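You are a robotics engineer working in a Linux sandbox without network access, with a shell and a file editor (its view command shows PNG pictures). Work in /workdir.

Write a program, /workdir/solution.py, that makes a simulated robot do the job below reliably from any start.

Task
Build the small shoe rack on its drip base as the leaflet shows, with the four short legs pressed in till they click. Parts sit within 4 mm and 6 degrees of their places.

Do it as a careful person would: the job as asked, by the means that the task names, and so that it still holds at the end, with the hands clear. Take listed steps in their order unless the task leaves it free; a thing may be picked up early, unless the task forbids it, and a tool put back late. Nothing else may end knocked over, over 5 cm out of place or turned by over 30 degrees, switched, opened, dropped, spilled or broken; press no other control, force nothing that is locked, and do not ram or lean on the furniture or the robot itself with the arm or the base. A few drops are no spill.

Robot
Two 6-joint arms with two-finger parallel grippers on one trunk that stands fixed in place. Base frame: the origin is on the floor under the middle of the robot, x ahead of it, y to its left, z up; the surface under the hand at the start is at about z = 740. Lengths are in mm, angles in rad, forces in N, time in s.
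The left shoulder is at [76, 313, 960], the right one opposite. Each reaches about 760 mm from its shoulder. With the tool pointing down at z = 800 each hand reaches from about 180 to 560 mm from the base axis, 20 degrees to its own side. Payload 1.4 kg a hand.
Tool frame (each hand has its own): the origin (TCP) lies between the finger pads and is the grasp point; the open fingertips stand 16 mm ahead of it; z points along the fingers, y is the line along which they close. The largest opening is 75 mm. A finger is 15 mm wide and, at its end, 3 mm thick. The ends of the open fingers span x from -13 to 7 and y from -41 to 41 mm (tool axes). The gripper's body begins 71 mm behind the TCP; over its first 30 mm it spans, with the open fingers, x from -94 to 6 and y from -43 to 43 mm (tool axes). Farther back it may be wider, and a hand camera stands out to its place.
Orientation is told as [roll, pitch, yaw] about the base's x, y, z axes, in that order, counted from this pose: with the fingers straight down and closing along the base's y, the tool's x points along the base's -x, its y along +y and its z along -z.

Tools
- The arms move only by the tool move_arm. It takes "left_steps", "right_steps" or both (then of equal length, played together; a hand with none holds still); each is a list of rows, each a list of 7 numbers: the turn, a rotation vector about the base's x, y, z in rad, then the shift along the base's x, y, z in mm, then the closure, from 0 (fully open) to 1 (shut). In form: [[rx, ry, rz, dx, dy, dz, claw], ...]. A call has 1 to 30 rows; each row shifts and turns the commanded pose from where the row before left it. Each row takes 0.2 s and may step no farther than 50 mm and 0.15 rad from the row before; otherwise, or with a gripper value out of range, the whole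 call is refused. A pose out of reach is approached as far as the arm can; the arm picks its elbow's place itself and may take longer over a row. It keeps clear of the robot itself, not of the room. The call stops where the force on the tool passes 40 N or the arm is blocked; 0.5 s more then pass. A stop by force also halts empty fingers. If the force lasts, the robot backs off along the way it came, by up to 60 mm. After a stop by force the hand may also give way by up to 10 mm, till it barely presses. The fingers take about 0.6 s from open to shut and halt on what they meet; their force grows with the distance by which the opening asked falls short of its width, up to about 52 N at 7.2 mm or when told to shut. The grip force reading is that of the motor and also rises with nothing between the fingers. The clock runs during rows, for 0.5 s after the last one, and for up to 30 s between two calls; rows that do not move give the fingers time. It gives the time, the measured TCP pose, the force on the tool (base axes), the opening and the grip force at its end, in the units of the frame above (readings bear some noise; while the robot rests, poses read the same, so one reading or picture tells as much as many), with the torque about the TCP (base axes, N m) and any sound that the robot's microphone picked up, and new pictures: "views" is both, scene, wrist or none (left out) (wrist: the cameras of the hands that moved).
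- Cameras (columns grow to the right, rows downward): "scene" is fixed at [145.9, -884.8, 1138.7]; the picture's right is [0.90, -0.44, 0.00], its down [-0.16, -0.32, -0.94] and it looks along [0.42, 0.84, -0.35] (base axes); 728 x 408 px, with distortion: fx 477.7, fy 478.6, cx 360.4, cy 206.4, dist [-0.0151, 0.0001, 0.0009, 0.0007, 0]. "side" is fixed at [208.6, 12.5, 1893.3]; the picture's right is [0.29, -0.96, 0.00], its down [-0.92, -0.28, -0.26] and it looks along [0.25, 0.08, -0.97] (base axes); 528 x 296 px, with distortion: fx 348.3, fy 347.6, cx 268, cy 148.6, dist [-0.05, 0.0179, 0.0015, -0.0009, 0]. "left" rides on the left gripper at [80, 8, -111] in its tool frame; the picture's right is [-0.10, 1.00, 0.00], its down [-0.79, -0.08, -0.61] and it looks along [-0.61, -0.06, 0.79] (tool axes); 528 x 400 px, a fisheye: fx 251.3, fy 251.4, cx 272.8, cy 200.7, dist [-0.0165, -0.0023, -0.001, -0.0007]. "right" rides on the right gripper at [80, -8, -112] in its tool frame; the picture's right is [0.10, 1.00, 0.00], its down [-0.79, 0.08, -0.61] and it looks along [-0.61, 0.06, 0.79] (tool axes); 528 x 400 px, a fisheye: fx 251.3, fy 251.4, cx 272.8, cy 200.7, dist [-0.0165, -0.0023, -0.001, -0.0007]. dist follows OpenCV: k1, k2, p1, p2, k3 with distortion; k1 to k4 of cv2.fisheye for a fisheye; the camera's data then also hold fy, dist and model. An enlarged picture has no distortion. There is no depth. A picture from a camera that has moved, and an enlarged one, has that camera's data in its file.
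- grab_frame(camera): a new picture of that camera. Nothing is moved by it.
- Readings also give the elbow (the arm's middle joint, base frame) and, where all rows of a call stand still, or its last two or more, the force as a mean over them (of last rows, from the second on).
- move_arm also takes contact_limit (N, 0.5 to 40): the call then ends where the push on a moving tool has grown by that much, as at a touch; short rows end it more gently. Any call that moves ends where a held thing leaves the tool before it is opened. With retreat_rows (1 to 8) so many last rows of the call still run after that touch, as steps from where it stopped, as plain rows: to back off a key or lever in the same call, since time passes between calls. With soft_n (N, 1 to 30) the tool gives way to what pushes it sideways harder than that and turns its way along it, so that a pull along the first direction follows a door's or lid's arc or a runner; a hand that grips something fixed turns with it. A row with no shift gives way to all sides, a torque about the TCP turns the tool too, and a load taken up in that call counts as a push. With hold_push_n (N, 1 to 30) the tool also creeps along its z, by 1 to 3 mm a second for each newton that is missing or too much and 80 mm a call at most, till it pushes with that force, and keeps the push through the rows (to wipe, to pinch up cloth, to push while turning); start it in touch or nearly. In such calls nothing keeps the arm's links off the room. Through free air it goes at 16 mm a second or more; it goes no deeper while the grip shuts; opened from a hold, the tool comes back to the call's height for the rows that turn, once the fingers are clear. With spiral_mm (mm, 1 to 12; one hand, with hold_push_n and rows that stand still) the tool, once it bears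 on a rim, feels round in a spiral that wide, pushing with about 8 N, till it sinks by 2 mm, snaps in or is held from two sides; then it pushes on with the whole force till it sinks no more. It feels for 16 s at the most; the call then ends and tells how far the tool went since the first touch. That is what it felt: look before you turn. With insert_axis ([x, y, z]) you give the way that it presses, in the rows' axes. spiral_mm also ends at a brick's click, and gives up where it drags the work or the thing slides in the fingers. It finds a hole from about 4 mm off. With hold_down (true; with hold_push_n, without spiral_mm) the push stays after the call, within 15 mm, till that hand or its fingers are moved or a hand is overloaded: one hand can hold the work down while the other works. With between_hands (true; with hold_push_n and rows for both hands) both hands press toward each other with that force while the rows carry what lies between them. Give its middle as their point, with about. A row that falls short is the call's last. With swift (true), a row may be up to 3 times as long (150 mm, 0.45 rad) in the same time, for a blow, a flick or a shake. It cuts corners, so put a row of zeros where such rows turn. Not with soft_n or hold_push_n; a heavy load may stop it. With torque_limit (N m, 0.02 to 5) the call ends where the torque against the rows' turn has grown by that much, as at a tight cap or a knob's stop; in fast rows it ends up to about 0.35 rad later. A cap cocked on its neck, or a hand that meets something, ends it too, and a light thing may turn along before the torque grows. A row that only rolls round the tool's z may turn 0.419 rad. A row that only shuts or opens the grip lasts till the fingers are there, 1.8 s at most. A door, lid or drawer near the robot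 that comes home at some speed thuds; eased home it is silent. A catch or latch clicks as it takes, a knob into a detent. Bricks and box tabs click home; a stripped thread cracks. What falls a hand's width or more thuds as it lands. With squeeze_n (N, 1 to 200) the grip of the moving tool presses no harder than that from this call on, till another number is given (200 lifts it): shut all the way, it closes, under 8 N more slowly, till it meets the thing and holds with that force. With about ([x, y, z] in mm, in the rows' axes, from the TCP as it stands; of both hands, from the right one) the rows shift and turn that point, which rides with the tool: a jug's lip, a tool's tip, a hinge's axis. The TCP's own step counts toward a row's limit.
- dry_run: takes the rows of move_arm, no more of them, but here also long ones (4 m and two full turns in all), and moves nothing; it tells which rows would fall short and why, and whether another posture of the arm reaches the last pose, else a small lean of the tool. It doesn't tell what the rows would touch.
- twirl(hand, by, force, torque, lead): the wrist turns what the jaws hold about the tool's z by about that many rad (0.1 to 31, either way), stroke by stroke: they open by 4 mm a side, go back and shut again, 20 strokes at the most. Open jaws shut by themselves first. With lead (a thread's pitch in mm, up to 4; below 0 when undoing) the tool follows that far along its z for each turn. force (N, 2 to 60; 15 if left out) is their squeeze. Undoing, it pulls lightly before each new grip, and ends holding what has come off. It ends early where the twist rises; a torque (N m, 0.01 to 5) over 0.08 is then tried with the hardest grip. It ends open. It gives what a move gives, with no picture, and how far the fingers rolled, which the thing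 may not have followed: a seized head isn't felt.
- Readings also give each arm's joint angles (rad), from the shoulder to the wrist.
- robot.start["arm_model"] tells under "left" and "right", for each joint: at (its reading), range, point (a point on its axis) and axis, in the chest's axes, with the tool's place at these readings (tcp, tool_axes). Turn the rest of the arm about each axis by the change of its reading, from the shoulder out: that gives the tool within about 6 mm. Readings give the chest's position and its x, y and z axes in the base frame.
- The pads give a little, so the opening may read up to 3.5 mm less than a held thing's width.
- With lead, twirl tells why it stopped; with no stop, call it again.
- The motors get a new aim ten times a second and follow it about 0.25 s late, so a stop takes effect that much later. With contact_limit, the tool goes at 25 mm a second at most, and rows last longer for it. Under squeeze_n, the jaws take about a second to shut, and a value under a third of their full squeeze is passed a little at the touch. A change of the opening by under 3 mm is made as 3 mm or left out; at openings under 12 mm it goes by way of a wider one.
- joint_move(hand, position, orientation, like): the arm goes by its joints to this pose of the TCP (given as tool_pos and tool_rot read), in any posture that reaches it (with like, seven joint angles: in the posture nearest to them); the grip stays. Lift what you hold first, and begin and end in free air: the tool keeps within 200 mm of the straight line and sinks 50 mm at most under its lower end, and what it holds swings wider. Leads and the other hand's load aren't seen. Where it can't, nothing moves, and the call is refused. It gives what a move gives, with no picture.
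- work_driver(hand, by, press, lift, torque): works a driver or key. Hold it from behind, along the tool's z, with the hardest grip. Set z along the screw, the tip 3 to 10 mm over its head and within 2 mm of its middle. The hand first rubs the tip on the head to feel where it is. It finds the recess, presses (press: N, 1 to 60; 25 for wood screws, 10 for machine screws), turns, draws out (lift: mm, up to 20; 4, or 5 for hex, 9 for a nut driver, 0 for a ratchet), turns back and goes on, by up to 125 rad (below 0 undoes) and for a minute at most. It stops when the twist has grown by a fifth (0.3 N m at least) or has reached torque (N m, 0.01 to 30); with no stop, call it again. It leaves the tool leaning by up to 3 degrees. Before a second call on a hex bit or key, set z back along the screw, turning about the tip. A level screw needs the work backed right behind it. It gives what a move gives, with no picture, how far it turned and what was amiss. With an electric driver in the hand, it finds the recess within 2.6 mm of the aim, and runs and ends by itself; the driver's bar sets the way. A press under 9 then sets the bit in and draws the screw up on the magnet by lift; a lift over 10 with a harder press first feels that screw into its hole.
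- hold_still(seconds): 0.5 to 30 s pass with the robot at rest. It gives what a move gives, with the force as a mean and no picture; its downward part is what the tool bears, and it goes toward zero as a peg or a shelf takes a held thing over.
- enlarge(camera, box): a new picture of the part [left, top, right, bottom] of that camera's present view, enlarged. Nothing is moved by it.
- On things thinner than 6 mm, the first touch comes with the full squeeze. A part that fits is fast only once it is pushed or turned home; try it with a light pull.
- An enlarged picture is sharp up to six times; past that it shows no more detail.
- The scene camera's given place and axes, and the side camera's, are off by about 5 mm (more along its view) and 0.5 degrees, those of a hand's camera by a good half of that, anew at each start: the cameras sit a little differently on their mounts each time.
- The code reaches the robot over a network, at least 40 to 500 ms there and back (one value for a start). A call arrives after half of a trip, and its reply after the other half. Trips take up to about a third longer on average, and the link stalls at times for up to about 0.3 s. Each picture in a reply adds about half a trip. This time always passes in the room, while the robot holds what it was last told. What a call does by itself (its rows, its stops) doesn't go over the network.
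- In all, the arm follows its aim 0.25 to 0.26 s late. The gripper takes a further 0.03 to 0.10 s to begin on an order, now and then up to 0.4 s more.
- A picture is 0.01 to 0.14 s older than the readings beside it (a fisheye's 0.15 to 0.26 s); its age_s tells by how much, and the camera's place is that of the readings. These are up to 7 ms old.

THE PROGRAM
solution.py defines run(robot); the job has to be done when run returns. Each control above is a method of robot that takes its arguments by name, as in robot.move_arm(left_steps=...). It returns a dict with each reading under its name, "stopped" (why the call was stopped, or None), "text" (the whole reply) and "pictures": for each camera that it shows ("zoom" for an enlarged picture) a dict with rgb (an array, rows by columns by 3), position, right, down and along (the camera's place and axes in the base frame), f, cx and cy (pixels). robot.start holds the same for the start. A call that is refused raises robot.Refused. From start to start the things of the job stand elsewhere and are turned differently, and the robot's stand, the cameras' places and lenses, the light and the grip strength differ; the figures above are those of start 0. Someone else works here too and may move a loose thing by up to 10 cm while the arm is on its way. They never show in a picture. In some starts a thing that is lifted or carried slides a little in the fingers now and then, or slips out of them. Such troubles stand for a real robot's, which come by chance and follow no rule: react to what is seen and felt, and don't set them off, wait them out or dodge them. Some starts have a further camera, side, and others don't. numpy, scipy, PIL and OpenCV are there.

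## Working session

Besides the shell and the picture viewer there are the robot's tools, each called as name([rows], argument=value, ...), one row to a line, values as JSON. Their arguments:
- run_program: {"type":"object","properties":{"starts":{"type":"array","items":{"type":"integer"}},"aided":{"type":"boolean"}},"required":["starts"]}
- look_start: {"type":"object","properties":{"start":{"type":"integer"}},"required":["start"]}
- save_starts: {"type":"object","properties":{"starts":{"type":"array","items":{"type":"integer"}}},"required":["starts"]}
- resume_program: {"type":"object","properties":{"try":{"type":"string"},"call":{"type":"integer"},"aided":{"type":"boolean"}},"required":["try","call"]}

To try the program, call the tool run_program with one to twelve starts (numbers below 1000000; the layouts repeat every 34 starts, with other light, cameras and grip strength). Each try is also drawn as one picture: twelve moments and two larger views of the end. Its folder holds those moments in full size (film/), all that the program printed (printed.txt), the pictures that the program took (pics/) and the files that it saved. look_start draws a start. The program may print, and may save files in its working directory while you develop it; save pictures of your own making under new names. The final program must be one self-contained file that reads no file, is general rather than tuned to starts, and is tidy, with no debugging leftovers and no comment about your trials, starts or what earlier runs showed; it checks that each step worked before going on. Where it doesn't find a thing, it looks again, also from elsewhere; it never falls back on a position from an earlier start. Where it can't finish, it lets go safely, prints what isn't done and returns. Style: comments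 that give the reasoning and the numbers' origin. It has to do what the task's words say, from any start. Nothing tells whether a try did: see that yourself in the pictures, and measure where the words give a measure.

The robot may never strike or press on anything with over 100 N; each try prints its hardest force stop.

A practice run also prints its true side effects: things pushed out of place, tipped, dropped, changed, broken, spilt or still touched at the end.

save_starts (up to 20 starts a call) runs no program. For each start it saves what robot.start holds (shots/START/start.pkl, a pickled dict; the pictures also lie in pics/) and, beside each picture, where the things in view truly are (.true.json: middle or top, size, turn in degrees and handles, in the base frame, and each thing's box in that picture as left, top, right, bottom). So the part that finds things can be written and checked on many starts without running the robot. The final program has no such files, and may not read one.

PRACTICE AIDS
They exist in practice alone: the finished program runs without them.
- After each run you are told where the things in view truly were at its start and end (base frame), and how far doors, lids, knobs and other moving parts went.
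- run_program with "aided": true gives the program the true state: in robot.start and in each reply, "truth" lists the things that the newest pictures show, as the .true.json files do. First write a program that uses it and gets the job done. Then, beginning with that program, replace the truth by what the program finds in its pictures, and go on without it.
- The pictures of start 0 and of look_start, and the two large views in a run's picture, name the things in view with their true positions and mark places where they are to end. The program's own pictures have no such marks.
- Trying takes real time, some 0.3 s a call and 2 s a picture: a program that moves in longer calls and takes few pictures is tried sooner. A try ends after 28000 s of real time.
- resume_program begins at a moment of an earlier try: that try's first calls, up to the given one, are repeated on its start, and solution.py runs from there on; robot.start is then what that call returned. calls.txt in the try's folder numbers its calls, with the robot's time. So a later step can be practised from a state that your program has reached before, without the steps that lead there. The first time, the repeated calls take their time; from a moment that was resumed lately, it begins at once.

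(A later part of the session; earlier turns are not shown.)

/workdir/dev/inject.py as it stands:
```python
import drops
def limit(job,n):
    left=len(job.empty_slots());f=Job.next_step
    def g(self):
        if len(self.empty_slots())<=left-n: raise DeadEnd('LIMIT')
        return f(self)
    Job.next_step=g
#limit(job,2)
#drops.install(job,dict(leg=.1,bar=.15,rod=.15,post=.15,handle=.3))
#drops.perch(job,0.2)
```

```bash
cd /workdir; sed -n 390,735p src/g_job.py
```

```text
        """Places on the table, well clear of the bodies, where a part may be stood; a rod would roll there."""
        if part.kind == "rod":
            spots = np.array([b.pose @ notch for b in bodies if b.kind == "rest" for notch in NOTCHES]).reshape(-1, 4, 4)
            return spots[clearance(placed(raised(spots, 6), part.shape.balls), bodies) > 2]
        front = front_of(self.obstacles()) + 8
        spots = np.array([raised(on_table(x, y, yaw * DEG), -part.shape.low[2]) for x in np.arange(front, 620, 25)
                          for y in range(-425, 426, 25) for yaw in range(0, 360, 15)])
        spots = spots[placed(spots, part.shape.balls)[:, :, 0].min(1) >= front]
        return spots[side_gap(spots, part.shape.balls[::2], [b for b in bodies if b.parent is None]) > 18]

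    def restage(self, here, there=None, limit=np.inf, keep_clear=()):
        """Stands one of the parts in `here` somewhere else on the table, such that taking it from there to a
        place whose grips cost `there` costs less than the limit. Tells whether that could be done."""
        results = []
        for part in {part for _, part in here}:
            kind, (grips, liking) = part.kind, GRIPS[part.kind]
            bodies = self.obstacles(part) + list(keep_clear)
            spots = self.free_spots(part, bodies)
            before = {arm: cost + liking for (arm, p), cost in here.items() if p is part}
            after = there or {arm: liking for arm in self.arms}

            def rough(costs):
                return np.min([(posture_cost(inverse(spots[:, None] @ grips[best], arm.side)) + cost[best]).min(1)
                               for arm, cost in costs.items() for best in [np.argsort(cost)[:24:2]]], 0)

            if len(spots) > 20:  # too many to check each in full
                total = rough(before) + rough(after)
                spots = spots[[k for k in np.argsort(total)[:240:12] if total[k] < np.inf]]
            for spot in spots:
                at = {arm: reach_table(arm, kind, spot, grips, bodies) for arm in self.arms}
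                onward = min((at[arm][0] + after[arm]).min() for arm in self.arms)
                results += [(cost[k] + at[arm][0][k] + onward, arm, part, k, spot, at[arm][1][k])
                            for arm, cost in before.items() for k in [np.argmin(cost + at[arm][0])] if onward < limit]
        cost, arm, part, k, spot, place = min(results, key=lambda r: r[0], default=(np.inf,) * 6)
        if cost < np.inf:
            self.note("restage " + part.kind, cost, arm.side, GRIPS[part.kind][0][k], spot)
            self.pick(arm, part, k)
            self.stand(arm, spot, inv(spot) @ place)
        return cost < np.inf

    def stand(self, arm, spot, twin):
        part = arm.held

        def tool(height):
            return raised(spot, height) @ twin @ inv(arm.grip.rel @ part.rel)

        self.go(arm, tool(36))
        self.look([arm])
        arm.line(tool(8), step=5)
        arm.settle(tool(8), within=2)
        arm.line(tool(-3), step=2.5, learn=0)
        now = part.pose @ inv(twin)
        self.let_go(arm, None, pose(rot_z(yaw_of(now)), [*now[:2, 3], spot[2, 3]]), NUDGED)
        self.look([arm], [part])

    def uncover(self, part):
        """A part that has fallen under the lower shelf is out of reach. The nearest rod over it is laid back on
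        its rest, and is put in again later. Tells whether that could be done."""
        points = apply(inv(self.base.pose), apply(part.pose, part.shape.balls[:, :3]))
        gaps = {slot: abs(points[:, 1].mean() - slot.y) for slot in self.steps[2] if slot.part
                and ((abs(points[:, :2] - [0, slot.y]) < [SOCKET_X, 55]).all(1) & (points[:, 2] < slot.z - TABLE)).any()}
        if not gaps:
            return False
        slot = min(gaps, key=gaps.get)
        try:
            return self.restage(self.pick_costs([slot.part]))
        finally:
            if slot.part.parent is not self.base:
                slot.part = None

    def plan_poke(self, part):
        """The cost, arm, first tool pose and push for shoving a lying part along itself to where it can be taken."""
        bodies, ends, plans = self.obstacles(part), apply(part.pose, part.shape.tubes[0, :6].reshape(2, 3)), []
        turns = [aim(yaw * DEG, lean * DEG, roll * DEG)
                 for yaw in range(0, 360, 30) for lean in (0, 20, 40) for roll in (-20, 0, 20)]
        for (near, far), length in itertools.product((ends, ends[::-1]), (25, 50, 80, 120)):
            along = unit((far - near) * [1, 1, 0])
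            swept = stations(part.pose, shift(*length * along) @ part.pose, 4)
            after = min(reach_table(arm, part.kind, swept[-1], GRIPS[part.kind][0], bodies)[0].min() for arm in self.arms)
            blocked = ramp(clearance(placed(raised(swept, 4), part.shape.balls), bodies).min(), -3, -8)
            push = (14 + length) * along  # the fingertips start 14 mm before the end, and 2 mm off its middle
            starts = np.array([pose(R, near - 14 * along + side * np.cross(EZ, along) - 2 * EZ) @ shift(0, 0, -16)
                               for R in turns for side in (-2, 2)])
            path = np.concatenate([shift(*d) @ starts for d in (30 * EZ, 0 * push, push / 2, push)])
            for arm in self.arms:
                q = arm.calibration.joints(path, 3)
                balls = arm.balls(q, 0)
                gaps = np.r_[clearance(balls, bodies), clearance(balls[:len(balls) // 2], [part])].reshape(6, -1).min(0)
                cost = (posture_cost(q) + arm.dislike(q)).reshape(4, -1).mean(0) + gap_cost(gaps)
                plans.append((cost.min() + min(after, 25) + 30 * blocked + length / 30, arm, starts[cost.argmin()], push))
        return min(plans, key=lambda plan: plan[0])

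    def poke(self, part):
        """A leg, post or rod that has rolled against something leaves no room for a finger beside it. The shut
        fingers push it along till one end is free. Tells whether they could."""
        if part.kind in ("bar", "handle") or np.ptp(part.corners()[:, 2]) > 30:
            return False
        cost, arm, start, push = self.plan_poke(part)
        self.note("poke", cost, arm.side, inv(part.pose) @ start, shift(*push) @ start)
        if cost < np.inf:
            grip = inv(part.pose) @ start
            self.park(self.other(arm))
            self.approach(arm, part, np.eye(4), grip, 0)
            # Aimed 3 mm low, so that the joints' friction can't take the tips over the end.
            arm.line(shift(*push - 3 * EZ) @ part.pose @ grip, step=3, learn=0)
            arm.relax()
            arm.line(raised(shift(*-8 * unit(push)) @ arm.pose, 40), step=5)
            self.forget(part)
            self.find_lost(self.open_slots())
        return cost < np.inf

    def within_reach(self, T, limit):
        """Whether each slot could be reached at a cost under the limit, were the base at T."""
        base = Body("base", SHAPES["base"], rel=T)
        slots = sorted(sum(rack_slots(base), []), key=lambda s: (s.kind != "bar", -s.pose()[0, 3]))
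        return all(any((reach_table(arm, s.kind, s.pose(), GRIPS[s.kind][0], bodies)[0] + GRIPS[s.kind][1]).min() < limit
                       for arm in self.arms) for bodies in (None, [base]) for s in slots)

    def plan_drag(self, path, bodies):
        """The cost, arm and grip for sliding the base through these poses."""
        (grips, liking), plans = GRIPS["base"], [(np.inf, None, None)]
        for arm in self.arms:
            q = np.array([arm.calibration.joints(T @ grips, 2) for T in path])
            cost = posture_cost(q).mean(0) + liking + arm.dislike(q[0])
            for k in np.argsort(cost)[:20]:
                balls = arm.balls(q[:, k], WIDTH["base"] + 2 * MARGIN)
                gap = min(clearance(balls, bodies).min() - 4, clearance(balls[:1], [self.base])[0])
                plans.append((cost[k] + gap_cost(gap), arm, grips[k]))
        return min(plans, key=lambda p: p[0])

    def drag(self, arm, grip, path):
        """Slides the base along the path by a boss. The round boss turns a little between the pads, so the
        hand looks after each stretch, and goes on only while it has room for the rest."""
        base = self.base
        self.park(self.other(arm))
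        self.close_on(arm, base, np.eye(4), grip)
        try:
            for T in [*path[1:], path[-1], path[-1]]:  # the base lags, and catches up at the end
                grip = inv(base.pose) @ arm.pose
                q = arm.calibration.joints(T[None] @ grip)
                if posture_cost(q)[0] > 10 or clearance(arm.balls(q), self.obstacles(base))[0] < 3:
                    break
                arm.line(T @ grip, step=4)
                now = arm.pose @ inv(grip)
                base.put(None, on_table(*now[:2, 3], yaw_of(now)), NEW)
                arm.view = self.picture(arm)
                locate([arm.view], [base], [base])
                if self.fit([arm], [arm], [arm.view], []).get(base, 0) < GONE:
                    raise Missing(base)
                self.note_look('drag', way(T, base.pose)[None] * [1, 1, 1, 57, 57, 57], 0 * T[:1, :1])
        finally:
            arm.relax()
            self.withdraw(arm, base)

    def bring_near(self):
        """Slides the empty base, as little as will do, to where all its slots are within easy reach.
        A bar that is in the way is stood aside instead; the next call then goes on."""
        base, shares = self.base, np.linspace(0, 1, 9)
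        moves = np.array([[x, y, 0, 0, 0, yaw * DEG] for x in range(-200, 1, 20) for y in range(-100, 101, 25)
                          for yaw in range(-90, 91, 10)])
        paths = moved(np.tile(base.pose, (len(moves) * 9, 1, 1)), (moves[:, None] * shares[:, None]).reshape(-1, 6))
        rim, blocked = base.shape.edges[::7, :4] * [1, 1, 1, 0], {}
        for body in self.obstacles(base):
            if body.parent is None:  # the fingers need 18 mm between the base and a bar
                gaps = side_gap(paths, rim, [body]).reshape(-1, 9)
                blocked[body] = (gaps < np.minimum(gaps[:, :1] - 2 + 20 * shares, 18)).any(1)
        effort = norm(moves[:, :2]) + 180 * abs(moves[:, 5]) + sum(
            np.where(rows, 150 if body.kind == "bar" else np.inf, 0) for body, rows in blocked.items())
        for k in np.argsort(effort)[:np.isfinite(effort).sum()]:
            path, bars = paths[9 * k:9 * k + 9], [body for body, rows in blocked.items() if rows[k]]
            if not self.within_reach(path[-1], 0.7):
                continue
            cost, arm, grip = self.plan_drag(path, self.obstacles(base, *bars))
            if cost < 5 and not bars:
                self.note("drag", cost, arm.side, grip, path[-1])
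                self.drag(arm, grip, path)
                return True
            room = [Body("", base.shape, rel=T) for T in path] + [Body("", SHAPES["rack"], rel=path[-1])]
            if cost < 5 and self.restage(self.pick_costs(bars), keep_clear=room):
                return True
        return False

    # -- the whole -------------------------------------------------------------------------------
    def is_stuck(self, arm):
        """Whether the held part is still in or on another thing."""
        return arm.held and clearance(placed(arm.held.pose[None], arm.held.shape.balls), self.obstacles())[0] < -2

    def back_off(self):
        """Takes away any push, and brings both hands into free air."""
        for arm in self.arms:
            arm.relax()
            if clearance(arm.balls(arm.q[None]), self.obstacles())[0] < 6:
                arm.line(raised(arm.pose, 30) if arm.held else self.stand_off(arm, arm.pose), step=5)
            if self.is_stuck(arm):
                raise Trouble(f"the {arm.held.kind} doesn't come free")

    def recover(self, trouble):
        """A thing that didn't show is looked at from elsewhere, and is sought if it doesn't show from there."""
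        if isinstance(trouble, Dropped):
            self.forget(trouble.body)
        else:
            for arm in self.arms:
                arm.shunned += [arm.goal] * (arm.goal is not None)
        self.back_off()
        if isinstance(trouble, Missing) and trouble.body in self.obstacles():
            body = trouble.body
            views = self.overview(body.corners(), np.ones(8), self.past)
            for thing in [body.chain()[-1]] + [body] * (body.parent is not self.base or body in self.astray()):
                hit, total = tally(views, outlined(self.family(thing)))
                if hit < (GONE + 0.05) * total or (thing is body and total < 6 and len(self.past) > 2):
                    self.forget(thing)
                    break
        for part in self.astray():
            if self.tried.count(part) % 3 == 2:  # it may have been a false find
                self.doubted.append(part.pose)
                self.tried.append(part)
                self.forget(part)
        self.find_lost(self.open_slots())

    def open_slots(self):
        """The empty slots that a part could have dropped into."""
        return [slot for slot in self.empty_slots() if all(slot.carriers)]

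    def empty_slots(self):
        """In the leaflet's order; within a step, the far ones first, so that none is reached for over another."""
        return [slot for step in self.steps for slot in sorted(step, key=lambda s: -s.pose()[0, 3]) if slot.part is None]

    def next_step(self):
        slot, loose = self.empty_slots()[0], [arm.held for arm in self.arms if arm.held] or self.astray()
        for shelf in (self.steps[2], self.steps[5]):
            if not loose and all(rod.part for rod in shelf) and not all(rod.checked for rod in shelf):
                self.check_shelf(shelf)
        hemmed_in = loose and min(cost.min() for cost in self.pick_costs(loose[:1]).values()) > 16
        if hemmed_in and (self.uncover(loose[0]) or self.poke(loose[0])):
            return
        if loose and loose[0].kind != slot.kind:  # it is only to be moved out of the way
            if not self.restage(self.pick_costs(loose[:1])):
                self.change_grip(loose[0])
        elif self.base_stays or self.within_reach(self.base.pose, 2.5) or not self.bring_near():
            self.base_stays = True
            self.fill(slot)

    def change_grip(self, part):
        """Passes a part from hand to hand, so that it is held as it can be stood on the table."""
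        plans = self.handovers(self.pick_costs([part]), {arm: GRIPS[part.kind][1] for arm in self.arms})
        cost, arm, part, k, handover = min(plans, key=lambda plan: plan[0], default=(np.inf,) * 5)
        if cost == np.inf:
            raise Trouble("a part lies where no hand can take it")
        self.pick(arm, part, k)
        self.hand_over(arm, *handover)

    def build(self):
        """Goes on till all slots are filled. After a step that went wrong it recovers and tries anew."""
        self.steps, trouble = self.steps or rack_slots(self.base), None
        while self.empty_slots():
            left, self.tried, self.doubted, self.past = len(self.empty_slots()), [], [], [np.zeros(3)]
            for arm in self.arms:
                arm.shunned = []
            for _ in range(20):
                try:
                    if trouble:
                        self.recover(trouble)
                    trouble = self.arms[0].goal = self.arms[1].goal = None
                    self.next_step()
                except DeadEnd:
                    raise
                except Trouble as new:
                    print(f"Trying anew: {new}.")
                    trouble = new
                if len(self.empty_slots()) < left:
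                    break
            else:
                raise DeadEnd(str(trouble or "the next part can't be brought to its place"))

    def inspect(self):
        """Looks over the whole rack from three sides. Returns the slots whose parts don't show in their places."""
        slots, past = sum(self.steps, []), [np.zeros(3)]
        points = np.concatenate([slot.part.corners() for slot in slots])
        views = [view for _ in range(3) for view in self.overview(points, np.ones(len(points)), past)]
        found = agreement(samples(views, [slot.part for slot in slots]))
        self.note_inspect(found)
        return [slot for slot in slots for hit, total in [found[slot.part]]
                if total > 12 and hit < GONE * total and not self.shows(slot.part)]

    def shows(self, part):
        """Whether a part fits two close looks from different places."""
        past = [np.zeros(3)]
        views = [view for _ in range(2) for view in self.overview(part.corners(), np.ones(8), past, True)]
        locate(views, [part], [part], tries=2)
        hit, total = tally(views, [part])
        self.note_find(part, 'shows', hit, total, 0)
        return hit >= (GONE - 0.05) * total

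    def note_inspect(self, *a):
        pass

    def lower(self, arm):
        """Lowers the held part straight down till it or the hand meets something."""
        poses = np.array([raised(arm.pose, -drop) for drop in range(0, 500, 2)])
        q = arm.calibration.joints(poses)
        free = (clearance(arm.balls(q), self.obstacles()) > 0) & (joint_room(q).min(1) > 0)
        arm.line(poses[free.argmin()], step=4, learn=0)

    def finish(self):
        """Sets down what the hands still hold, best on a free spot, and takes them out of the way."""
        for arm in self.arms:
            for attempt in range(5):
                try:
                    if self.is_stuck(arm):  # what it is stuck on carries it
                        self.let_go(arm, None, arm.held.pose, np.zeros(6))
                    self.back_off()
                    if arm.held and not (attempt < 3 and self.restage(self.pick_costs([]))):
                        self.lower(arm)
                        self.let_go(arm, None, arm.held.pose, np.zeros(6))
                    self.park(arm)
                    break
                except Trouble as trouble:
                    print(f"While leaving: {trouble}.")
                    arm.shunned += [arm.goal] * (arm.goal is not None)

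    def work(self):
        self.build()
        wrong = self.inspect()
        if wrong and all(slot in self.steps[-1] + self.steps[-2] for slot in wrong):  # nothing rests on these
            for slot in wrong:
                self.forget(slot.part)
                slot.part = None
            self.find_lost(self.open_slots())
            self.build()
            wrong = self.inspect()
        if wrong:
            print(f"These parts don't seem to sit right: {', '.join(slot.kind for slot in wrong)}.")


def run(robot):
    job = Job(robot)
    try:
        job.survey()
        job.work()
    except Exception as trouble:  # whatever it was, the hands still have to let go safely
        left = [slot.kind for slot in job.empty_slots()] if job.steps else ["all parts"]
        print(f"The work has stopped: {trouble}. Still to be placed: {', '.join(left) or 'nothing'}.")
    job.finish()
```

```bash
cd /workdir; cat src/d_arm.py
```

```text
# ------------------------------------------------------------------------------------------------
# Moving: the readings are off by some mm and degrees, and the joints are soft and have friction.
# ------------------------------------------------------------------------------------------------
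class Trouble(Exception):
    """A step didn't go as it was meant to."""


class Missing(Trouble):
    """A thing doesn't show where it should."""

    def __init__(self, body, what="isn't where it was"):
        super().__init__(f"the {body.kind} {what}")
        self.body = body


class Dropped(Missing):
    """A part has slipped out of the fingers."""


class Reversed(Trouble):
    """A bar shows to be another way round than it seemed."""


class Stopped(Trouble):
    """The robot has ended a move by itself."""


class DeadEnd(Trouble):
    """Trying again won't help."""


class Calibration:
    """Learns from each look where the tool truly is for given joint readings (a Gaussian process).

    The error is the sum of offsets in the joints, in the room's axes and in the tool's axes, of a
    part that changes smoothly with the posture, and of a small one that holds only near here and now.
    """
    JOINTS = np.array([0.7, 0.7, 0.7, 2, 2, 2]) * DEG
    ROOM, TOOL = spread(4, 4, 4, 2, 2, 2), spread(2, 2, 2, 1, 1, 1)
    SMOOTH, LOCAL = spread(1.5, 1.5, 1.5, 0.4, 0.4, 0.4), spread(0.8, 0.8, 0.8, 0.2, 0.2, 0.2)
    KEEP = 60  # looks

    def __init__(self, side):
        self.side, self.looks = side, []
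        self.solve()

    def features(self, frames):
        R = frames[-1][..., :3, :3]
        tool = np.block([[R, 0 * R], [0 * R, R]])
        room = np.broadcast_to(np.diag(self.ROOM), tool.shape)
        return np.concatenate([jacobian(frames) * self.JOINTS, room, tool * self.TOOL], -1)

    def likeness(self, q, age):
        """Covariance of the smooth and the local part between these postures and the looks'."""
        apart, ages = cdist(q, self.q, "sqeuclidean"), np.arange(len(self.q))[::-1]
        return (np.exp(-apart / 1.0)[..., None] * self.SMOOTH**2
                + np.exp(-apart / 0.1 - abs(np.reshape(age, (-1, 1)) - ages) / 4)[..., None] * self.LOCAL**2)

    def covariance(self, q, age):
        blocks = np.einsum("abi,ij->aibj", self.likeness(q, age), np.eye(6)).reshape(6 * len(q), 6 * len(self.q))
        return blocks + self.features(arm_frames(q, self.side)).reshape(-1, 18) @ self.F.T

    def solve(self):
        n = len(self.looks)
        self.q = np.array([look[0] for look in self.looks]).reshape(n, 6)
        self.F = self.features(arm_frames(self.q, self.side)).reshape(-1, 18)
        K = self.covariance(self.q, np.arange(n)[::-1])
        for k, look in enumerate(self.looks):
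            K[6 * k:6 * k + 6, 6 * k:6 * k + 6] += look[2]
        self.inverse = np.linalg.inv(K)
        self.weights = self.inverse @ np.ravel([look[1] for look in self.looks])

    def add(self, q, true, covariance):
        """A look: the tool's true pose, and its covariance as a twist in the tool's axes. The first looks
        start from far off and have few things to go by, so they count for less."""
        axes, more = np.kron(np.eye(2), true[:3, :3]), 1 + 15 / (1 + len(self.looks)) ** 2
        noise = axes @ covariance @ axes.T + np.diag((more * spread(0.2, 0.2, 0.2, 0.06, 0.06, 0.06)) ** 2)
        self.looks = self.looks[1 - self.KEEP:] + [(q, way(forward(q, self.side), true), noise)]
        self.solve()

    def sway(self):
        """How the looks' errors would change if all things were shifted (x, y) or turned over the table."""
        A = np.zeros((len(self.q), 6, 3))
        A[:, 0, 0] = A[:, 1, 1] = A[:, 5, 2] = 1
        A[:, :3, 2] = np.cross(EZ, forward(self.q, self.side)[:, :3, 3])
        return A.reshape(-1, 3)

    def follow_room(self, change):
        errors = (self.sway() @ change).reshape(-1, 6)
        self.looks = [(q, error + more, noise) for (q, error, noise), more in zip(self.looks, errors)]
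        self.solve()

    def error(self, q, frames):
        near = (self.likeness(q.reshape(-1, 6), 0) * self.weights.reshape(-1, 6)).sum(1)
        return self.features(frames) @ (self.F.T @ self.weights) + near.reshape(q.shape)

    def true(self, q):
        frames = arm_frames(q, self.side)
        return moved(frames[-1], self.error(q, frames))

    def joints(self, T, rounds=4):
        """The readings at which the tool truly has these poses."""
        q = inverse(T, self.side)
        for _ in range(rounds):
            q = inverse(moved(T, -self.error(q, arm_frames(q, self.side))), self.side)
        return q

    def doubt(self, q):
        """Standard deviations of the tool's true pose, as a twist in its own axes."""
        frames = arm_frames(q, self.side)
        F, k = self.features(frames), self.covariance(q[None], 0)
        C = F @ F.T + np.diag(self.SMOOTH**2 + self.LOCAL**2) - k @ self.inverse @ k.T
        axes = np.kron(np.eye(2), frames[-1][:3, :3])
        return np.sqrt(np.diag(axes.T @ C @ axes))


class Arm:
    """One arm with its hand and camera. Poses given to it and taken from it are true ones."""
    # From hysteresis loops and from presses on the table: the part of a command that friction swallows,
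    # the gears' slack that the readings don't show (both rad), and the joints' stiffness (N mm per rad).
    FRICTION = np.array([4, 13, 8.5, 7, 7.5, 7]) / 1000
    SLACK = np.array([2.8, 0, 0, 0, 1.8, 1]) / 1000
    STIFFNESS = np.array([80, 80, 80, 40, 10, 10]) * 1000.0
    SAG = spread(4, 4, 10, 0.6, 0.6, 0.6)  # how far the tool may rest off its command in free air
    # Swings of the command, in units of FRICTION, that die away and leave each joint amid its play.
    SHAKE = np.outer([1.7, 1.7, -1.45, -1.45, 1.2, 1.2, -1, -1, 0.8, 0.8, -0.6, -0.6, 0], [1, 1, -1, 1, 1, 1])

    def __init__(self, robot, side):
        self.robot, self.side, self.calibration = robot, side, Calibration(side)
        self.hand = Body("hand")
        self.eye = Body("eye", None, self.hand, MOUNT[side], spread(1.6, 1.6, 3.5, 0.3, 0.3, 0.3))
        self.eye.wood = wood_tones(robot.start["pictures"][side])
        self.grip = Body("grip", None, self.hand)  # how the held part has shifted between the pads
        self.held, self.opening, self.clicked, self.lag = None, 75.0, False, np.zeros(6)
        self.goal, self.shunned = None, []  # joint angles: where it was last sent, and where things went wrong
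        self.view = View(robot.start["pictures"][side], self.eye)
        self.take_in(robot.start)
        locate([self.view], [self.hand], [self.eye])  # the fingers in the picture tell how the camera sits
        self.eye.put(self.hand, self.eye.rel, np.zeros(6))
        self.command, self.bias, self.play = forward(self.q, side), np.zeros(6), np.zeros(6)

    def take_in(self, reply):
        self.reply, self.q = reply, inverse(read_pose(reply, self.side), self.side) - self.lag
        self.width, self.has_looked = reply[self.side + "_grip_width"], False
        self.hand.shape = HandShape(self.width)
        self.reckon()

    def reckon(self):
        self.hand.put(None, self.calibration.true(self.q), 1.5 * self.calibration.doubt(self.q))

    @property
    def pose(self):
        return self.hand.rel

    def balls(self, q, opening=None, loaded=True):
        """The hand, what it holds and the arm's links as balls, for a stack of joint angles."""
        tool = hand_balls(self.width if opening is None else opening)
        if loaded and self.held:
            part = self.held.shape.balls
            tool = np.r_[tool, np.c_[apply(self.grip.rel @ self.held.rel, part[:, :3]), part[:, 3]]]
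        frames, true = arm_frames(q, self.side), self.calibration.true(q)
        return np.concatenate([placed(true, tool), placed(true @ np.linalg.solve(frames[-1], frames[3]), WRIST_BALLS),
                               placed(frames[2], FOREARM_BALLS), placed(frames[1], UPPER_ARM_BALLS)], 1)

    def grips(self, kind):
        """The grips on a part of this kind; for the held part, as it has shifted between the pads."""
        return GRIPS[kind][0] @ inv(self.grip.rel) if self.held else GRIPS[kind][0]

    def name_grip(self):
        """Takes the held part to be in the nearest of the listed grips, and shifted from there. Returns its number."""
        T, grips = self.grip.rel @ self.held.rel, GRIPS[self.held.kind][0]
        k = np.argmin([norm(untwist(T @ grip) / spread(1, 1, 1, 1, 0.5, 1)) for grip in grips])
        self.held.put(self.grip, inv(grips[k]), np.zeros(6))
        self.grip.put(self.hand, T @ grips[k], self.grip.sigma)
        return k

    def dislike(self, q):
        """A cost for postures within about half a rad of those that went wrong, so that a new try differs."""
        return sum(3 * np.exp(-norm(q - bad) ** 2 / 0.3) for bad in self.shunned)

    def aims(self, angles):
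        """The commands for these joint angles. The bias is a shift in the room's axes and a turn in the tool's."""
        return shift(*self.bias[:3]) @ forward(np.array(angles), self.side) @ pose(turn(self.bias[3:]))

    def learn(self, missing):
        """Adds to the bias what the joints are missing, but no more than 12 mm or 2 degrees at a time."""
        now, wanted = forward(np.array([self.q, self.q + missing]), self.side)
        more = np.r_[way(now, wanted)[:3], untwist(inv(now) @ wanted)[3:]]
        self.bias = self.bias + more / max(1, norm(more[:3]) / 12, norm(more[3:]) / (2 * DEG))

    def send(self, commands):
        """Plays these commanded poses, one a row; rows that would be too long are split."""
        rows = []
        for T in commands:
            step = way(self.command, T)
            n = int(max(norm(step[:3]) / 49, norm(step[3:]) / 0.145)) + 1
            rows += [[*(step[3:] / n).tolist(), *(step[:3] / n).tolist(), 1 - self.opening / 75.5]] * n
            self.command = T
        for k in range(0, len(rows), 30):
            self.heed(self.robot.move_arm(**{self.side + "_steps": rows[k:k + 30]}))

    def heed(self, reply):
        """Takes in the reply to a move, and raises what went wrong in it."""
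        self.take_in(reply)
        self.clicked |= "snap" in reply["text"]
        if reply["stopped"]:  # the robot goes on from where it has stopped
            self.command, self.bias, self.play = read_pose(reply, self.side), np.zeros(6), np.zeros(6)
        if self.held and self.width < WIDTH[self.held.kind] - 5:  # the pads give by 3.5 mm at the most
            part, self.held = self.held, None
            part.put(None, part.pose, np.zeros(6))
            raise Dropped(part, "slipped out of the fingers")
        if reply["stopped"]:
            raise Stopped(f"the {self.side} arm was stopped: {reply['stopped']}")

    def lead(self, q, force):
        """The command's lead over q that makes the tool push with this force."""
        return jacobian(arm_frames(q, self.side))[:3].T @ np.array(force, float) / self.STIFFNESS

    def follow(self, path, force=(0, 0, 0), learn=0.6, rest=1):
        """Goes through these joint angles. Each joint's command leads by its friction, in the way that
        it moves; what is still missing at the end goes into the bias, by the share `learn`."""
        angles, before = [], self.q
        for q in path:
            self.play = np.clip(self.play + (q - before) / 0.0015, -1, 1)
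            angles.append(q + self.play * (self.FRICTION + self.SLACK) + self.lead(q, force))
            before = q
        self.lag = self.play * self.SLACK
        self.send(self.aims(angles + angles[-1:] * rest))
        if learn and norm(way(forward(path[-1], self.side), forward(self.q, self.side))[:3]) > 25:
            self.relax()
            raise Trouble(f"the {self.side} arm fell short")
        self.learn(learn * abs(self.play) * (path[-1] - self.q))

    def line(self, T, step=8.0, **how):
        """Moves the tool straight to T, by `step` mm a row."""
        v = way(self.pose, T)
        n = int(max(norm(v[:3]), 200 * norm(v[3:])) / step) + 1
        self.follow(self.calibration.joints(stations(self.pose, T, n)), **how)

    def enter(self, T):
        """Moves straight to T between things, in two halves. Held back by one, it leaves the way it came.
        Friction alone may leave it 10 mm off, but not at a second go."""
        start = self.pose
        for goal in stations(start, T, 2):
            for limit in (8, 10):
                self.line(goal, step=5)
                if norm(way(self.pose, goal)[:3]) < limit:
                    break
            else:
                self.relax()
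                self.line(start, learn=0)
                raise Trouble(f"something is in the {self.side} hand's way")

    def shake(self, T, force=(0, 0, 0), learn=0.75, size=1.0):
        q = self.calibration.joints(T)
        self.play, self.lag = np.zeros(6), np.zeros(6)
        self.send(self.aims(q + self.lead(q, force) + size * self.SHAKE * (self.FRICTION + self.SLACK)))
        self.learn(learn * (q - self.q))

    def miss(self, T, points):
        """How far (level, upright) these points of the tool's axes are from where T would have them."""
        off = apply(T, points) - apply(self.pose, points)
        return norm(off[:, :2]).max(), abs(off[:, 2]).max()

    def settle(self, T, points=((0, 0, 0),), within=0.8, tries=3):
        """Comes to rest at T in free air."""
        for _ in range(tries):
            level, upright = self.miss(T, points)
            if level < within and upright < 3 * within:
                break
            self.shake(T)

    def set_opening(self, opening):
        if opening != self.opening:
            self.opening = opening
            self.send([self.command] * 4)

    def set_empty_fingers(self, opening):
        before = self.opening
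        self.set_opening(opening)
        if self.width > opening + 5:
            self.set_opening(max(before, self.width + 10))
            raise Trouble(f"something is between the {self.side} hand's fingers")

    def relax(self):
        """Takes away any push by commanding the place where the arm is, and forgets what a contact has added
        to the bias. Rows only add to the robot's command; joint_move sets it, whatever it has become."""
        self.bias, self.play = np.clip(self.bias, -self.SAG, self.SAG), np.zeros(6)
        T = self.aims(self.q)
        try:
            reply = self.robot.joint_move(hand=self.side, position=T[:3, 3].tolist(),
                                          orientation=Rotation.from_matrix(T[:3, :3] @ DOWN).as_euler("xyz").tolist(),
                                          like=list(self.reply[self.side + "_joint angles"]))
        except self.robot.Refused:
            self.send(stations(self.command, T, 3))
        else:
            self.command = T
            self.heed(reply)
```

```bash
cd /workdir; ls runs | tail -30; ls runs/055_start207; grep -n "rod" runs/055_start207/printed.txt | head -40; cat tmp/dig.sh
```

```text
051_start64
051_start66
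051_start67
051_start68
052_start62
053_start69
053_start70
053_start71
053_start72
053_start73
053_start74
053_start75
053_start76
053_start77
053_start78
054_start204
054_start205
054_start206
054_start207
054_start208
054_start209
054_start210
054_start211
054_start212
054_start213
054_start214
054_start215
055_start204
055_start207
055_start214
calls.txt
ck
film
film.png
ov
pics
printed.txt
solution.py
541:== rod cost 0.8 right [-0. -1.  3.] z[ 0.    0.34 -0.94] 
546:  [300] look33 x1 r[0.8 -0.7 0.3 -0.0 -0.2 -0.0] rest:-1.00[-0.0 -0.3 0.0 0.0 0.0 0.0] rod:0.65[-0.1 -0.5 0.0 0.0 0.0 0.0] base:0.89[0.3 -0.0 0.0 0.0 0.0 0.1] 0.8s
560:    * rod [ 1.4 -3.9 33.8] [ 2.  -4.3 19.4] -> [ 0.2 -6.3 32.9] [ 5.  -6.5 22.1]
566:    * rod [ 0.  -4.2 34.5] [ 0.5 -4.6 18.5] -> [-0.  -5.5 33.2] [ 2.3 -5.8 20.2]
588:    * rod [ 0.5 -4.5 44.4] [-0.4 -4.9 28.9] -> [ 3.3 -4.5 46.8] [-4.7 -5.5 23.3]
596:    * rod [-1.4 -5.7 40.2] [-0.6 -6.1 22.9] -> [-1.4 -8.9 39.2] [-0.3 -9.3 22.6]
601:    * rod [-0.3 -4.9 35.3] [-0.6 -5.3 19.4] -> [-0.3 -6.4 35.7] [-1.3 -6.9 18.5]
614:Trying anew: the rod doesn't go in.
619:== rod cost 0.7 right [-0. -1.  3.] z[ 0.    0.34 -0.94] 
628:    * rod [ 1.5 -6.  38.2] [ 0.7 -6.4 22.8] -> [ 0.5 -5.3 37.2] [ 0.5 -5.6 22.2]
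640:  [373] look42 x3 r[0.0 0.5 -0.7 0.0 0.0 -0.0] l[1.6 0.6 -0.3 -0.1 0.1 0.0] bar:0.57[-0.3 -0.1 0.1 -0.1 -0.2 -0.2] bar:0.75[-0.4 0.3 0.0 -0.2 0.3 -0.2] rod:0.87[0.0 0.7 -0.2 0.1 -0.0 -0.1] base:0.77[-0.1 -0.1 0.0 0.0 0.0 0.0] 1.3s
641:    * PLACED rod 0.87 [-0.3  0.6 -0.4] [-0.1  0.6  0.1]
643:== rod cost 0.8 right [-0. -1.  3.] z[ 0.    0.34 -0.94] 
648:  [377] look43 x1 r[0.6 -0.5 -0.2 0.0 -0.1 -0.1] rest:-1.00[-0.2 -0.3 0.0 0.0 0.0 -0.0] rod:0.69[-0.2 -0.4 0.0 0.0 0.0 -0.0] base:0.87[0.0 -0.0 0.0 0.0 0.0 0.1] 0.7s
664:    * rod [ 1.5 -2.7 34.9] [ 1.  -3.2 18.8] -> [-0.6 -5.1 33.8] [ 4.  -5.4 20.7]
672:    * rod [ 0.1 -4.6 37.3] [ 0.2 -5.  20.1] -> [ 0.5 -4.5 37.2] [ 1.1 -4.9 20.5]
691:    * rod [-1.  -5.2 43.2] [-1.4 -5.6 27.5] -> [ 1.6 -7.8 44.9] [-2.8 -8.4 26.2]
699:    * rod [-1.  -4.8 38.7] [-2.  -5.3 21.6] -> [ 0.1 -7.3 39.3] [-2.2 -7.8 21.1]
714:  [428] look50 x2 r[-0.2 0.7 -0.6 -0.0 0.1 0.1] l[0.3 -0.1 -0.5 -0.0 -0.1 -0.0] bar:0.59[-0.1 -0.1 0.3 -0.0 -0.1 -0.2] bar:0.79[0.1 -0.1 -0.1 0.1 0.0 0.1] rod:0.84[-0.2 0.1 0.1 0.1 0.0 0.0] base:0.75[-0.0 -0.1 0.0 0.0 0.0 0.0] 1.1s
715:    * PLACED rod 0.84 [-0.3  0.2 -0.1] [-0.   0.2  0.2]
717:== rod cost 0.9 right [-0. -1.  3.] z[ 0.    0.34 -0.94] 
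722:  [432] look51 x1 r[-0.3 -0.2 0.3 -0.1 0.0 0.0] rest:-1.00[-0.1 -0.1 0.0 0.0 0.0 0.1] rod:0.68[-0.1 -0.0 0.0 0.0 0.0 0.1] base:0.86[-0.1 0.0 0.0 0.0 0.0 0.0] 0.6s
736:    * rod [ 0.7 -3.9 39.8] [-0.5 -4.4 23.5] -> [ 3.5 -5.6 40.7] [ 0.4 -6.1 23.8]
744:    * rod [ 1.3 -7.3 35.3] [-0.4 -7.7 19.5] -> [ 0.3 -6.3 35.6] [-1.8 -6.7 18.7]
760:  [462] look55 x2 r[-0.3 0.2 -0.4 -0.1 0.1 0.1] l[-0.0 0.0 -0.1 0.0 0.1 -0.1] bar:0.72[-0.2 0.3 0.1 -0.0 0.1 0.0] bar:0.99[0.1 -0.2 -0.0 0.0 -0.0 -0.0] rod:0.73[-0.4 0.3 -0.4 0.1 -0.0 -0.0] base:0.72[-0.1 0.4 0.0 0.0 0.0 -0.0] 1.3s
761:    * PLACED rod 0.73 [-0.2  0.4 -0.6] [-0.1  0.4 -0.3]
1058:== rod cost 0.9 right [-0. -1.  3.] z[ 0.    0.34 -0.94] 
1063:  [689] look83 x1 r[0.5 -0.4 0.2 -0.1 -0.0 0.0] rest:-1.00[-0.2 -0.1 0.0 0.0 0.0 0.1] rod:0.69[-0.0 0.0 0.0 0.0 0.0 0.1] base:0.86[-0.1 -0.1 0.0 0.0 0.0 -0.0] 0.5s
1077:    * rod [ 0.7 -4.2 33. ] [-0.  -4.5 18. ] -> [ 2.  -6.2 33.1] [-0.9 -6.6 17.1]
1092:  [715] look85 x2 r[-0.6 -0.1 -0.8 0.0 0.0 0.1] l[-0.2 -1.3 0.4 -0.0 -0.2 -0.1] bar:0.78[-0.3 -0.6 0.2 0.1 0.2 0.1] bar:-1.00[0.1 -0.0 0.0 -0.0 -0.0 0.0] rod:0.83[0.2 0.8 -0.4 -0.3 -0.0 0.0] base:0.77[-0.1 -0.0 0.0 0.0 0.0 0.0] 0.9s
1093:    * PLACED rod 0.83 [-0.4  0.9  0.3] [ 0.2  0.9 -1.1]
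1095:== rod cost 2.5 right [-0. -1.  3.] z[ 0.    0.5  -0.87] 
1100:  [719] look86 x1 r[0.6 0.1 0.7 0.1 0.0 0.1] rest:-1.00[0.2 -0.2 0.0 0.0 0.0 -0.1] rod:0.60[0.2 -0.2 0.0 0.0 0.0 -0.1] base:0.87[-0.1 -0.1 0.0 0.0 0.0 -0.0] 0.5s
1115:    * rod [ 0.2 -4.9 40.7] [-0.1 -5.5 21.9] -> [ 0.5 -7.2 40.5] [ 0.6 -7.9 20.3]
1130:  [745] look88 x2 r[0.0 -0.1 -0.2 0.1 -0.0 0.1] l[0.7 -1.6 -0.8 -0.1 0.1 -0.2] bar:0.78[-0.7 0.1 -0.0 -0.1 -0.2 -0.1] bar:-1.00[0.2 0.1 -0.0 0.0 0.0 -0.0] rod:0.87[0.5 1.5 -0.9 -0.4 0.0 -0.1] base:0.75[-0.2 0.0 0.0 0.0 0.0 -0.0] 1.0s
1131:    * PLACED rod 0.87 [0.4 2.  0.1] [ 0.7  2.  -1.9]
1133:== rod cost 2.5 right [-0. -1.  3.] z[ 0.    0.5  -0.87] 
1138:  [749] look89 x1 r[0.6 0.2 -0.2 -0.1 0.1 -0.1] rest:-1.00[-0.9 -0.2 0.0 0.0 0.0 0.0] rod:0.64[-0.9 -0.3 0.0 0.0 0.0 0.0] base:0.88[0.1 -0.1 0.0 0.0 0.0 0.0] 0.6s
1154:    * rod [ 0.5 -5.1 39.4] [-0.4 -5.6 22.2] -> [ 1.7 -7.6 40.4] [ 1.5 -8.1 23.1]
1161:    * rod [ 0.5 -4.2 35.4] [ 0.3 -4.7 18.7] -> [ 0.8 -4.1 34.5] [ 0.4 -4.6 17.6]
for d in "$@"; do echo "#### $d"; grep -E "^==|Trying anew|PLACED|\* END|TRUTH|INSPECT|hunt|!! [^h]|Error|DONE|While|These" runs/$d/printed.txt | sed -E 's/ +/ /g' | cut -c1-${W:-140} | uniq -c | sed -E 's/^ +1 //'; done
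```

```bash
cd /workdir; ls dev; cat dev/stub_job.py; sed -n 1,140p dev/hooks.py 2>/dev/null | head -220
```

```text
__pycache__
bench.py
build.py
ck.py
dbg.py
drops.py
eng.py
from.txt
hooks.py
hunts.py
inject.py
kin.py
lay.py
leaflets.pkl
offline.py
paper.py
rec.py
replay.py
runbench.sh
shp.py
stub_job.py
t1.py
t10.py
t11.py
t12.py
t13.py
t14.py
t15.py
t16.py
t17.py
t18.py
t19.py
t2.py
t20.py
t21.py
t22.py
t23.py
t24.py
t25.py
t26.py
t27.py
t28.py
t29.py
t3.py
t30.py
t31.py
t32.py
t33.py
t34.py
t35.py
t36.py
t37.py
t4.py
t40.py
t41.py
t42.py
t43.py
t44.py
t45.py
t46.py
t47.py
t48.py
t49.py
t5.py
t52.py
t53.py
t6.py
t7.py
t8.py
t9.py
wrap.py
import sys;sys.path.insert(0,'/workdir/dev')
from hooks import *
def run(robot):
    job=None
    try:
        job=restore(robot)
        if job is None:
            job=Job(Spy(robot));job.survey();compare(job)
        exec(open('/workdir/dev/inject.py').read(),globals(),dict(job=job))
        if getattr(job,'pending',None):
            k,b=job.pending;job.pending=None
            try: Job.recover(job,globals()[k](b or 'x'))
            except DeadEnd: raise
            except Trouble as t: print('Trying anew (resumed):',t)
        job.work();msg='DONE'
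    except Exception as e: traceback.print_exc(file=sys.stdout);msg=repr(e)
    try: job.finish()
    except Exception as e: traceback.print_exc(file=sys.stdout);msg+=' FINISH '+repr(e)
    try: msg+=' '+judge(job)
    except Exception as e: traceback.print_exc(file=sys.stdout)
    print(' '*2600+msg)
import os
os.environ['OMP_NUM_THREADS']=os.environ['OPENBLAS_NUM_THREADS']='1'
from wrap import *
import re,json
cv2.setNumThreads(1)
S=dict(n=0,calls=0,t=0,pics=0)
class Spy:
    def __init__(s,r): s.r=r;s.start=r.start;s.Refused=r.Refused
    def __getattr__(s,k):
        def f(**kw):
            S['calls']+=1
            try: r=getattr(s.r,k)(**kw)
            except s.Refused as x: print(f"   [{S['calls']}] !! REFUSED {k} {x}");raise
            S['pics']+=len(r.get('pictures') or {})
            if 'time' in r: S['t']=r['time']
            if r.get('pictures') and r.get('truth'): S['truth']=r['truth']
            odd=[l for l in r['text'].split('\n') if not re.match(r'(time|left|right|chest|stops so|truth|picture|\s*$)',l)]
            if odd and k in('move_arm','joint_move'): print(f"   [{S['calls']}] !!",' | '.join(odd)[:400])
            return r
        return f
def hook(cls,name):
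    def deco(g):
        f=getattr(cls,name);setattr(cls,name,lambda self,*a,**k:g(f,self,*a,**k))
    return deco
V=[]
@hook(Table,'picture')
def _(f,self,arm,points=None):
    v=f(self,arm,points);V.append(v);return v
def fmt(v): return '['+' '.join(f'{x:.1f}' for x in v)+']'
def record(self,**more):
    S['n']+=1;os.makedirs('ov',exist_ok=True);idx={b:i for i,b in enumerate(self.things)}
    pickle.dump(dict(arms=[dict(side=a.side,hand=a.pose,eye=a.eye.rel,width=a.width,q=a.q,held=idx.get(a.held),grip=a.grip.rel,sigma=a.hand.sigma,looks=list(a.calibration.looks)) for a in self.arms],
        things=[(b.kind,b.pose,idx.get(b.parent),b.sigma) for b in self.things],pics=[(int(v.eye is self.arms[1].eye),{**v.lens,'rgb':cv2.imencode('.png',v.lens['rgb'])[1]}) for v in V],**more),open(f"ov/{S['n']:03d}.pkl",'wb'))
    for i,v in enumerate(V): cv2.imwrite(f"ov/{S['n']:03d}_{i}.jpg",overlay(v,self.things,1.5 if v.model else 1.1),[cv2.IMWRITE_JPEG_QUALITY,90])
    V.clear()
@hook(Table,'look')
def _(f,self,arms,focus=(),*a,**k):
    P=[x.pose.copy() for x in arms];before={b:b.pose.copy() for b in list(focus)+[self.base]};t0=time.process_time()
    r=f(self,arms,focus,*a,**k);n=len(V);record(self,before=P)
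    print(f"  [{S['calls']}] look{S['n']} x{n}",*[x.side[0]+fmt(way(T,x.pose)*D6) for x,T in zip(arms,P)],' '.join(f"{b.kind}:{r.get(b,-1):.2f}{fmt(untwist(inv(T)@b.pose)*D6)}" for b,T in before.items()),
          *[f"held {r.get(x.held,-1):.2f}{fmt(untwist(x.grip.rel)*D6)}" for x in self.arms if x.held],f'{time.process_time()-t0:.1f}s',flush=True)
    return r
@hook(Table,'go_look')
def _(f,self,*a,**k):
    arm=f(self,*a,**k);S['P']=arm.pose.copy();return arm
@hook(Table,'fit')
def _(f,self,arms,*a,**k):
    r=f(self,arms,*a,**k);P=S.pop('P',None)
    if P is not None:
        record(self,before=[P]);print(f"  [{S['calls']}] scout{S['n']}",arms[0].side[0],fmt(way(P,arms[0].pose)*D6),'known',[b.kind for b in self.roots()],f'cpu {time.process_time():.0f}',flush=True)
    return r
@hook(Table,'confirm')
def _(f,self,family,T,*a):
    print('  lead',family[0].kind,T[:2,3].round(),f'{yaw_of(T)/DEG:.0f}');return f(self,family,T,*a)
Table.note_find=lambda self,b,score,hit,total,worst:print(f"      find {b.kind} {score if isinstance(score,str) else round(float(score),2)} {b.pose[:2,3].round()} {yaw_of(b.pose)/DEG:.0f} hit {hit:.0f}/{total:.0f} worst {worst:.2f}")
def compare(job):
    T=[b for b in truth_things(start_number()) if b.parent is None]
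    for b in job.things:
        if b.parent is None and b.kind in('base','bar','holder','rest','leaflet'):
            t=min((t for t in T if t.kind==b.kind),key=lambda t:norm(t.pose[:3,3]-b.pose[:3,3]));print('   vs truth',b.kind,fmt((b.pose-t.pose)[:2,3]),f'{wrap(yaw_of(b.pose)-yaw_of(t.pose),np.pi if b.kind in("base","rest") else 2*np.pi)/DEG:.1f}')
@hook(Arm,'line')
def _(f,self,T,*a,**k):
    f(self,T,*a,**k);r=self.reply
    print(f"    [{S['calls']}] line {self.side[0]}",fmt(T[:3,3]),'err',fmt(way(T,self.pose)*D6),'F',np.round(r[self.side+'_ft_force'],0),k.get('force',''))
@hook(Arm,'shake')
def _(f,self,T,*a,**k):
    f(self,T,*a,**k);r=self.reply
    print(f"    [{S['calls']}] shake {self.side[0]}",fmt(T[:3,3]),'err',fmt(way(T,self.pose)*D6),'F',np.round(r[self.side+'_ft_force'],0),a)
@hook(Arm,'relax')
def _(f,self):
    P=self.pose.copy();b=self.bias;f(self);print(f"    [{S['calls']}] relax {self.side[0]}",fmt(way(P,self.pose)*D6),'bias',fmt(b*D6),'F',np.round(self.reply[self.side+'_ft_force'],0))
@hook(Arm,'set_opening')
def _(f,self,o):
    P=self.pose.copy();f(self,o);print(f"    [{S['calls']}] open {self.side[0]} {o:.0f} -> {self.width}",fmt(way(P,self.pose)*D6))
@hook(Table,'go')
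def _(f,self,arm,T,*a,**k):
    f(self,arm,T,*a,**k);print(f"    [{S['calls']}] go {arm.side[0]}",fmt(T[:3,3]),'err',fmt(way(T,arm.pose)*D6),'q',arm.q,'t',S['t'])
def start_number(): return int(os.getcwd().split('start')[-1])
def checkpoint(job):
    os.makedirs('ck',exist_ok=True)
    r=job.robot;keep=[(a,a.reply,a.view) for a in job.arms];job.__dict__.pop('views',None);lo=job.lookouts
    job.robot=job.lookouts=None
    for a in job.arms: a.robot=None;a.reply={k:x for k,x in a.reply.items() if k!='pictures'};a.view=View(a.view.lens,a.eye)
    pickle.dump((job,S),open(f"ck/{S['calls']:04d}_{S['t']:.1f}.pkl",'wb'))
    job.robot=r;job.lookouts=lo
    for a,rep,v in keep: a.robot=r;a.reply=rep;a.view=v
    print(f"CHECKPOINT call {S['calls']} t {S['t']} pics {S['pics']} cpu {time.process_time():.0f}",flush=True)
def restore(robot):
    t=robot.start['time']
    if not t: return None
    src=open('/workdir/dev/from.txt').read().split()[0]
    f=min(glob.glob(f'/workdir/runs/{src}_start{start_number()}/ck/*.pkl'),key=lambda f:abs(float(f[:-4].split('_')[-1])-t));print('RESTORE',f,t)
    job,s=pickle.load(open(f,'rb'));S.update(s);job.robot=Spy(robot);job.lookouts={a:lookouts(a.side) for a in job.arms}
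    for a in job.arms: a.robot=job.robot;a.__dict__.setdefault('shunned',[]);a.__dict__.setdefault('goal',None);a.view=View(a.view.lens,a.eye)
    job.__dict__.setdefault('doubted',[]);[setattr(b,'facing',[0] if b.facing==np.inf else [0,-b.facing,-b.facing,-b.facing][:2 if b.parent is None else 4]) for b in job.things+sum(job.lost,[]) if np.isscalar(b.facing)];job.__dict__.setdefault('base_stays',any(s.part for s in job.steps[0]))
    [s.__dict__.setdefault("checked",False) for st in job.steps for s in st]
    for b in job.things:
        if b.kind in SHAPES: b.shape=SHAPES[b.kind]
    return job
@hook(Job,'next_step')
def _(f,self,*a,**k):
    checkpoint(self);return f(self,*a,**k)
@hook(Job,'recover')
def _(f,self,trouble):
    self.pending=(type(trouble).__name__,getattr(trouble,'body',None));checkpoint(self);self.pending=None;return f(self,trouble)
def _nh(self,part,maps,views,agreed,lead):
    (h,t)=tally(views,[part]);print(f"   hunt {part.kind} at {fmt(part.pose[:3,3])} z{fmt(part.pose[:3,2])} y{fmt(part.pose[:3,1])} hit {h:.0f}/{t:.0f} agreed {agreed} lead {lead:.0f} cpu {time.process_time():.0f}",flush=True)
    os.makedirs('hunt',exist_ok=True);n=len(glob.glob('hunt/*.jpg'))
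    ims=[overlay(v,[part],1.3) for v in views[-2:]]+[cv2.resize(cv2.cvtColor(((maps[-1][1]+1)*127).astype(np.uint8),cv2.COLOR_GRAY2BGR),None,fx=2.6,fy=2.6)]
    mont(ims,3,f'hunt/{n:02d}.jpg')
Table.note_hunt=_nh
Job.note_inspect=lambda self,found:print('INSPECT',*[f"{b.kind[0]}{h/max(t,1e-6):.2f}/{t:.0f}" for b,(h,t) in found.items()],flush=True)
Table.note_face=lambda self,bar,w:print('      FACE',bar.parent.kind if bar.parent else None,np.round(w),flush=True)
def true_things():
    t=S.get('truth') or []
    return t['things'] if isinstance(t,dict) else t
def _ne(self,slot,R):
    p=slot.pose()[:3,3];t=min((t for t in true_things() if t['name']=='shelf rod'),key=lambda t:norm(np.array(t['centre'])-p),default=None)
    print(f"  * END y{slot.y:.0f} z{slot.z:.0f} look{S['n']}",f'{R[0][0]:.2f} vs {max(r[0] for r in R[1:]):.2f}','true dz',t and round(t['centre'][2]-p[2]),flush=True)
Job.note_end=_ne
def judge(job):
    seen=[]
    for cam in('scene','side'):
        try: job.robot.grab_frame(camera=cam)
        except Exception: continue
        seen+=[t for t in true_things() if t not in seen]
    if not seen: return 'no truth'
    b=next(t for t in seen if t['name']=='drip base');base=Body('base',None,None,on_table(*b['centre'][:2],b['yaw']*DEG));slots=sum(rack_slots(base),[])
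    name={'long post':('post',65),'side bar':('bar',22),'shelf rod':('rod',0),'hoop handle':('handle',38)};out=[];worst=0;n=0
    for t in {json.dumps(t['centre']):t for t in seen if t['name'] in name}.values():
        k,h=name[t['name']];d=min((np.array(t['centre'])-s.pose()[:3,3]-[0,0,h] for s in slots if s.kind==k),key=norm);n+=1;worst=max(worst,norm(d))
        if norm(d)>3.6: out.append(f"{k}{fmt(d)}")
    return f"TRUTH {n} parts, worst {worst:.1f} "+(' '.join(out) or 'OK')
```

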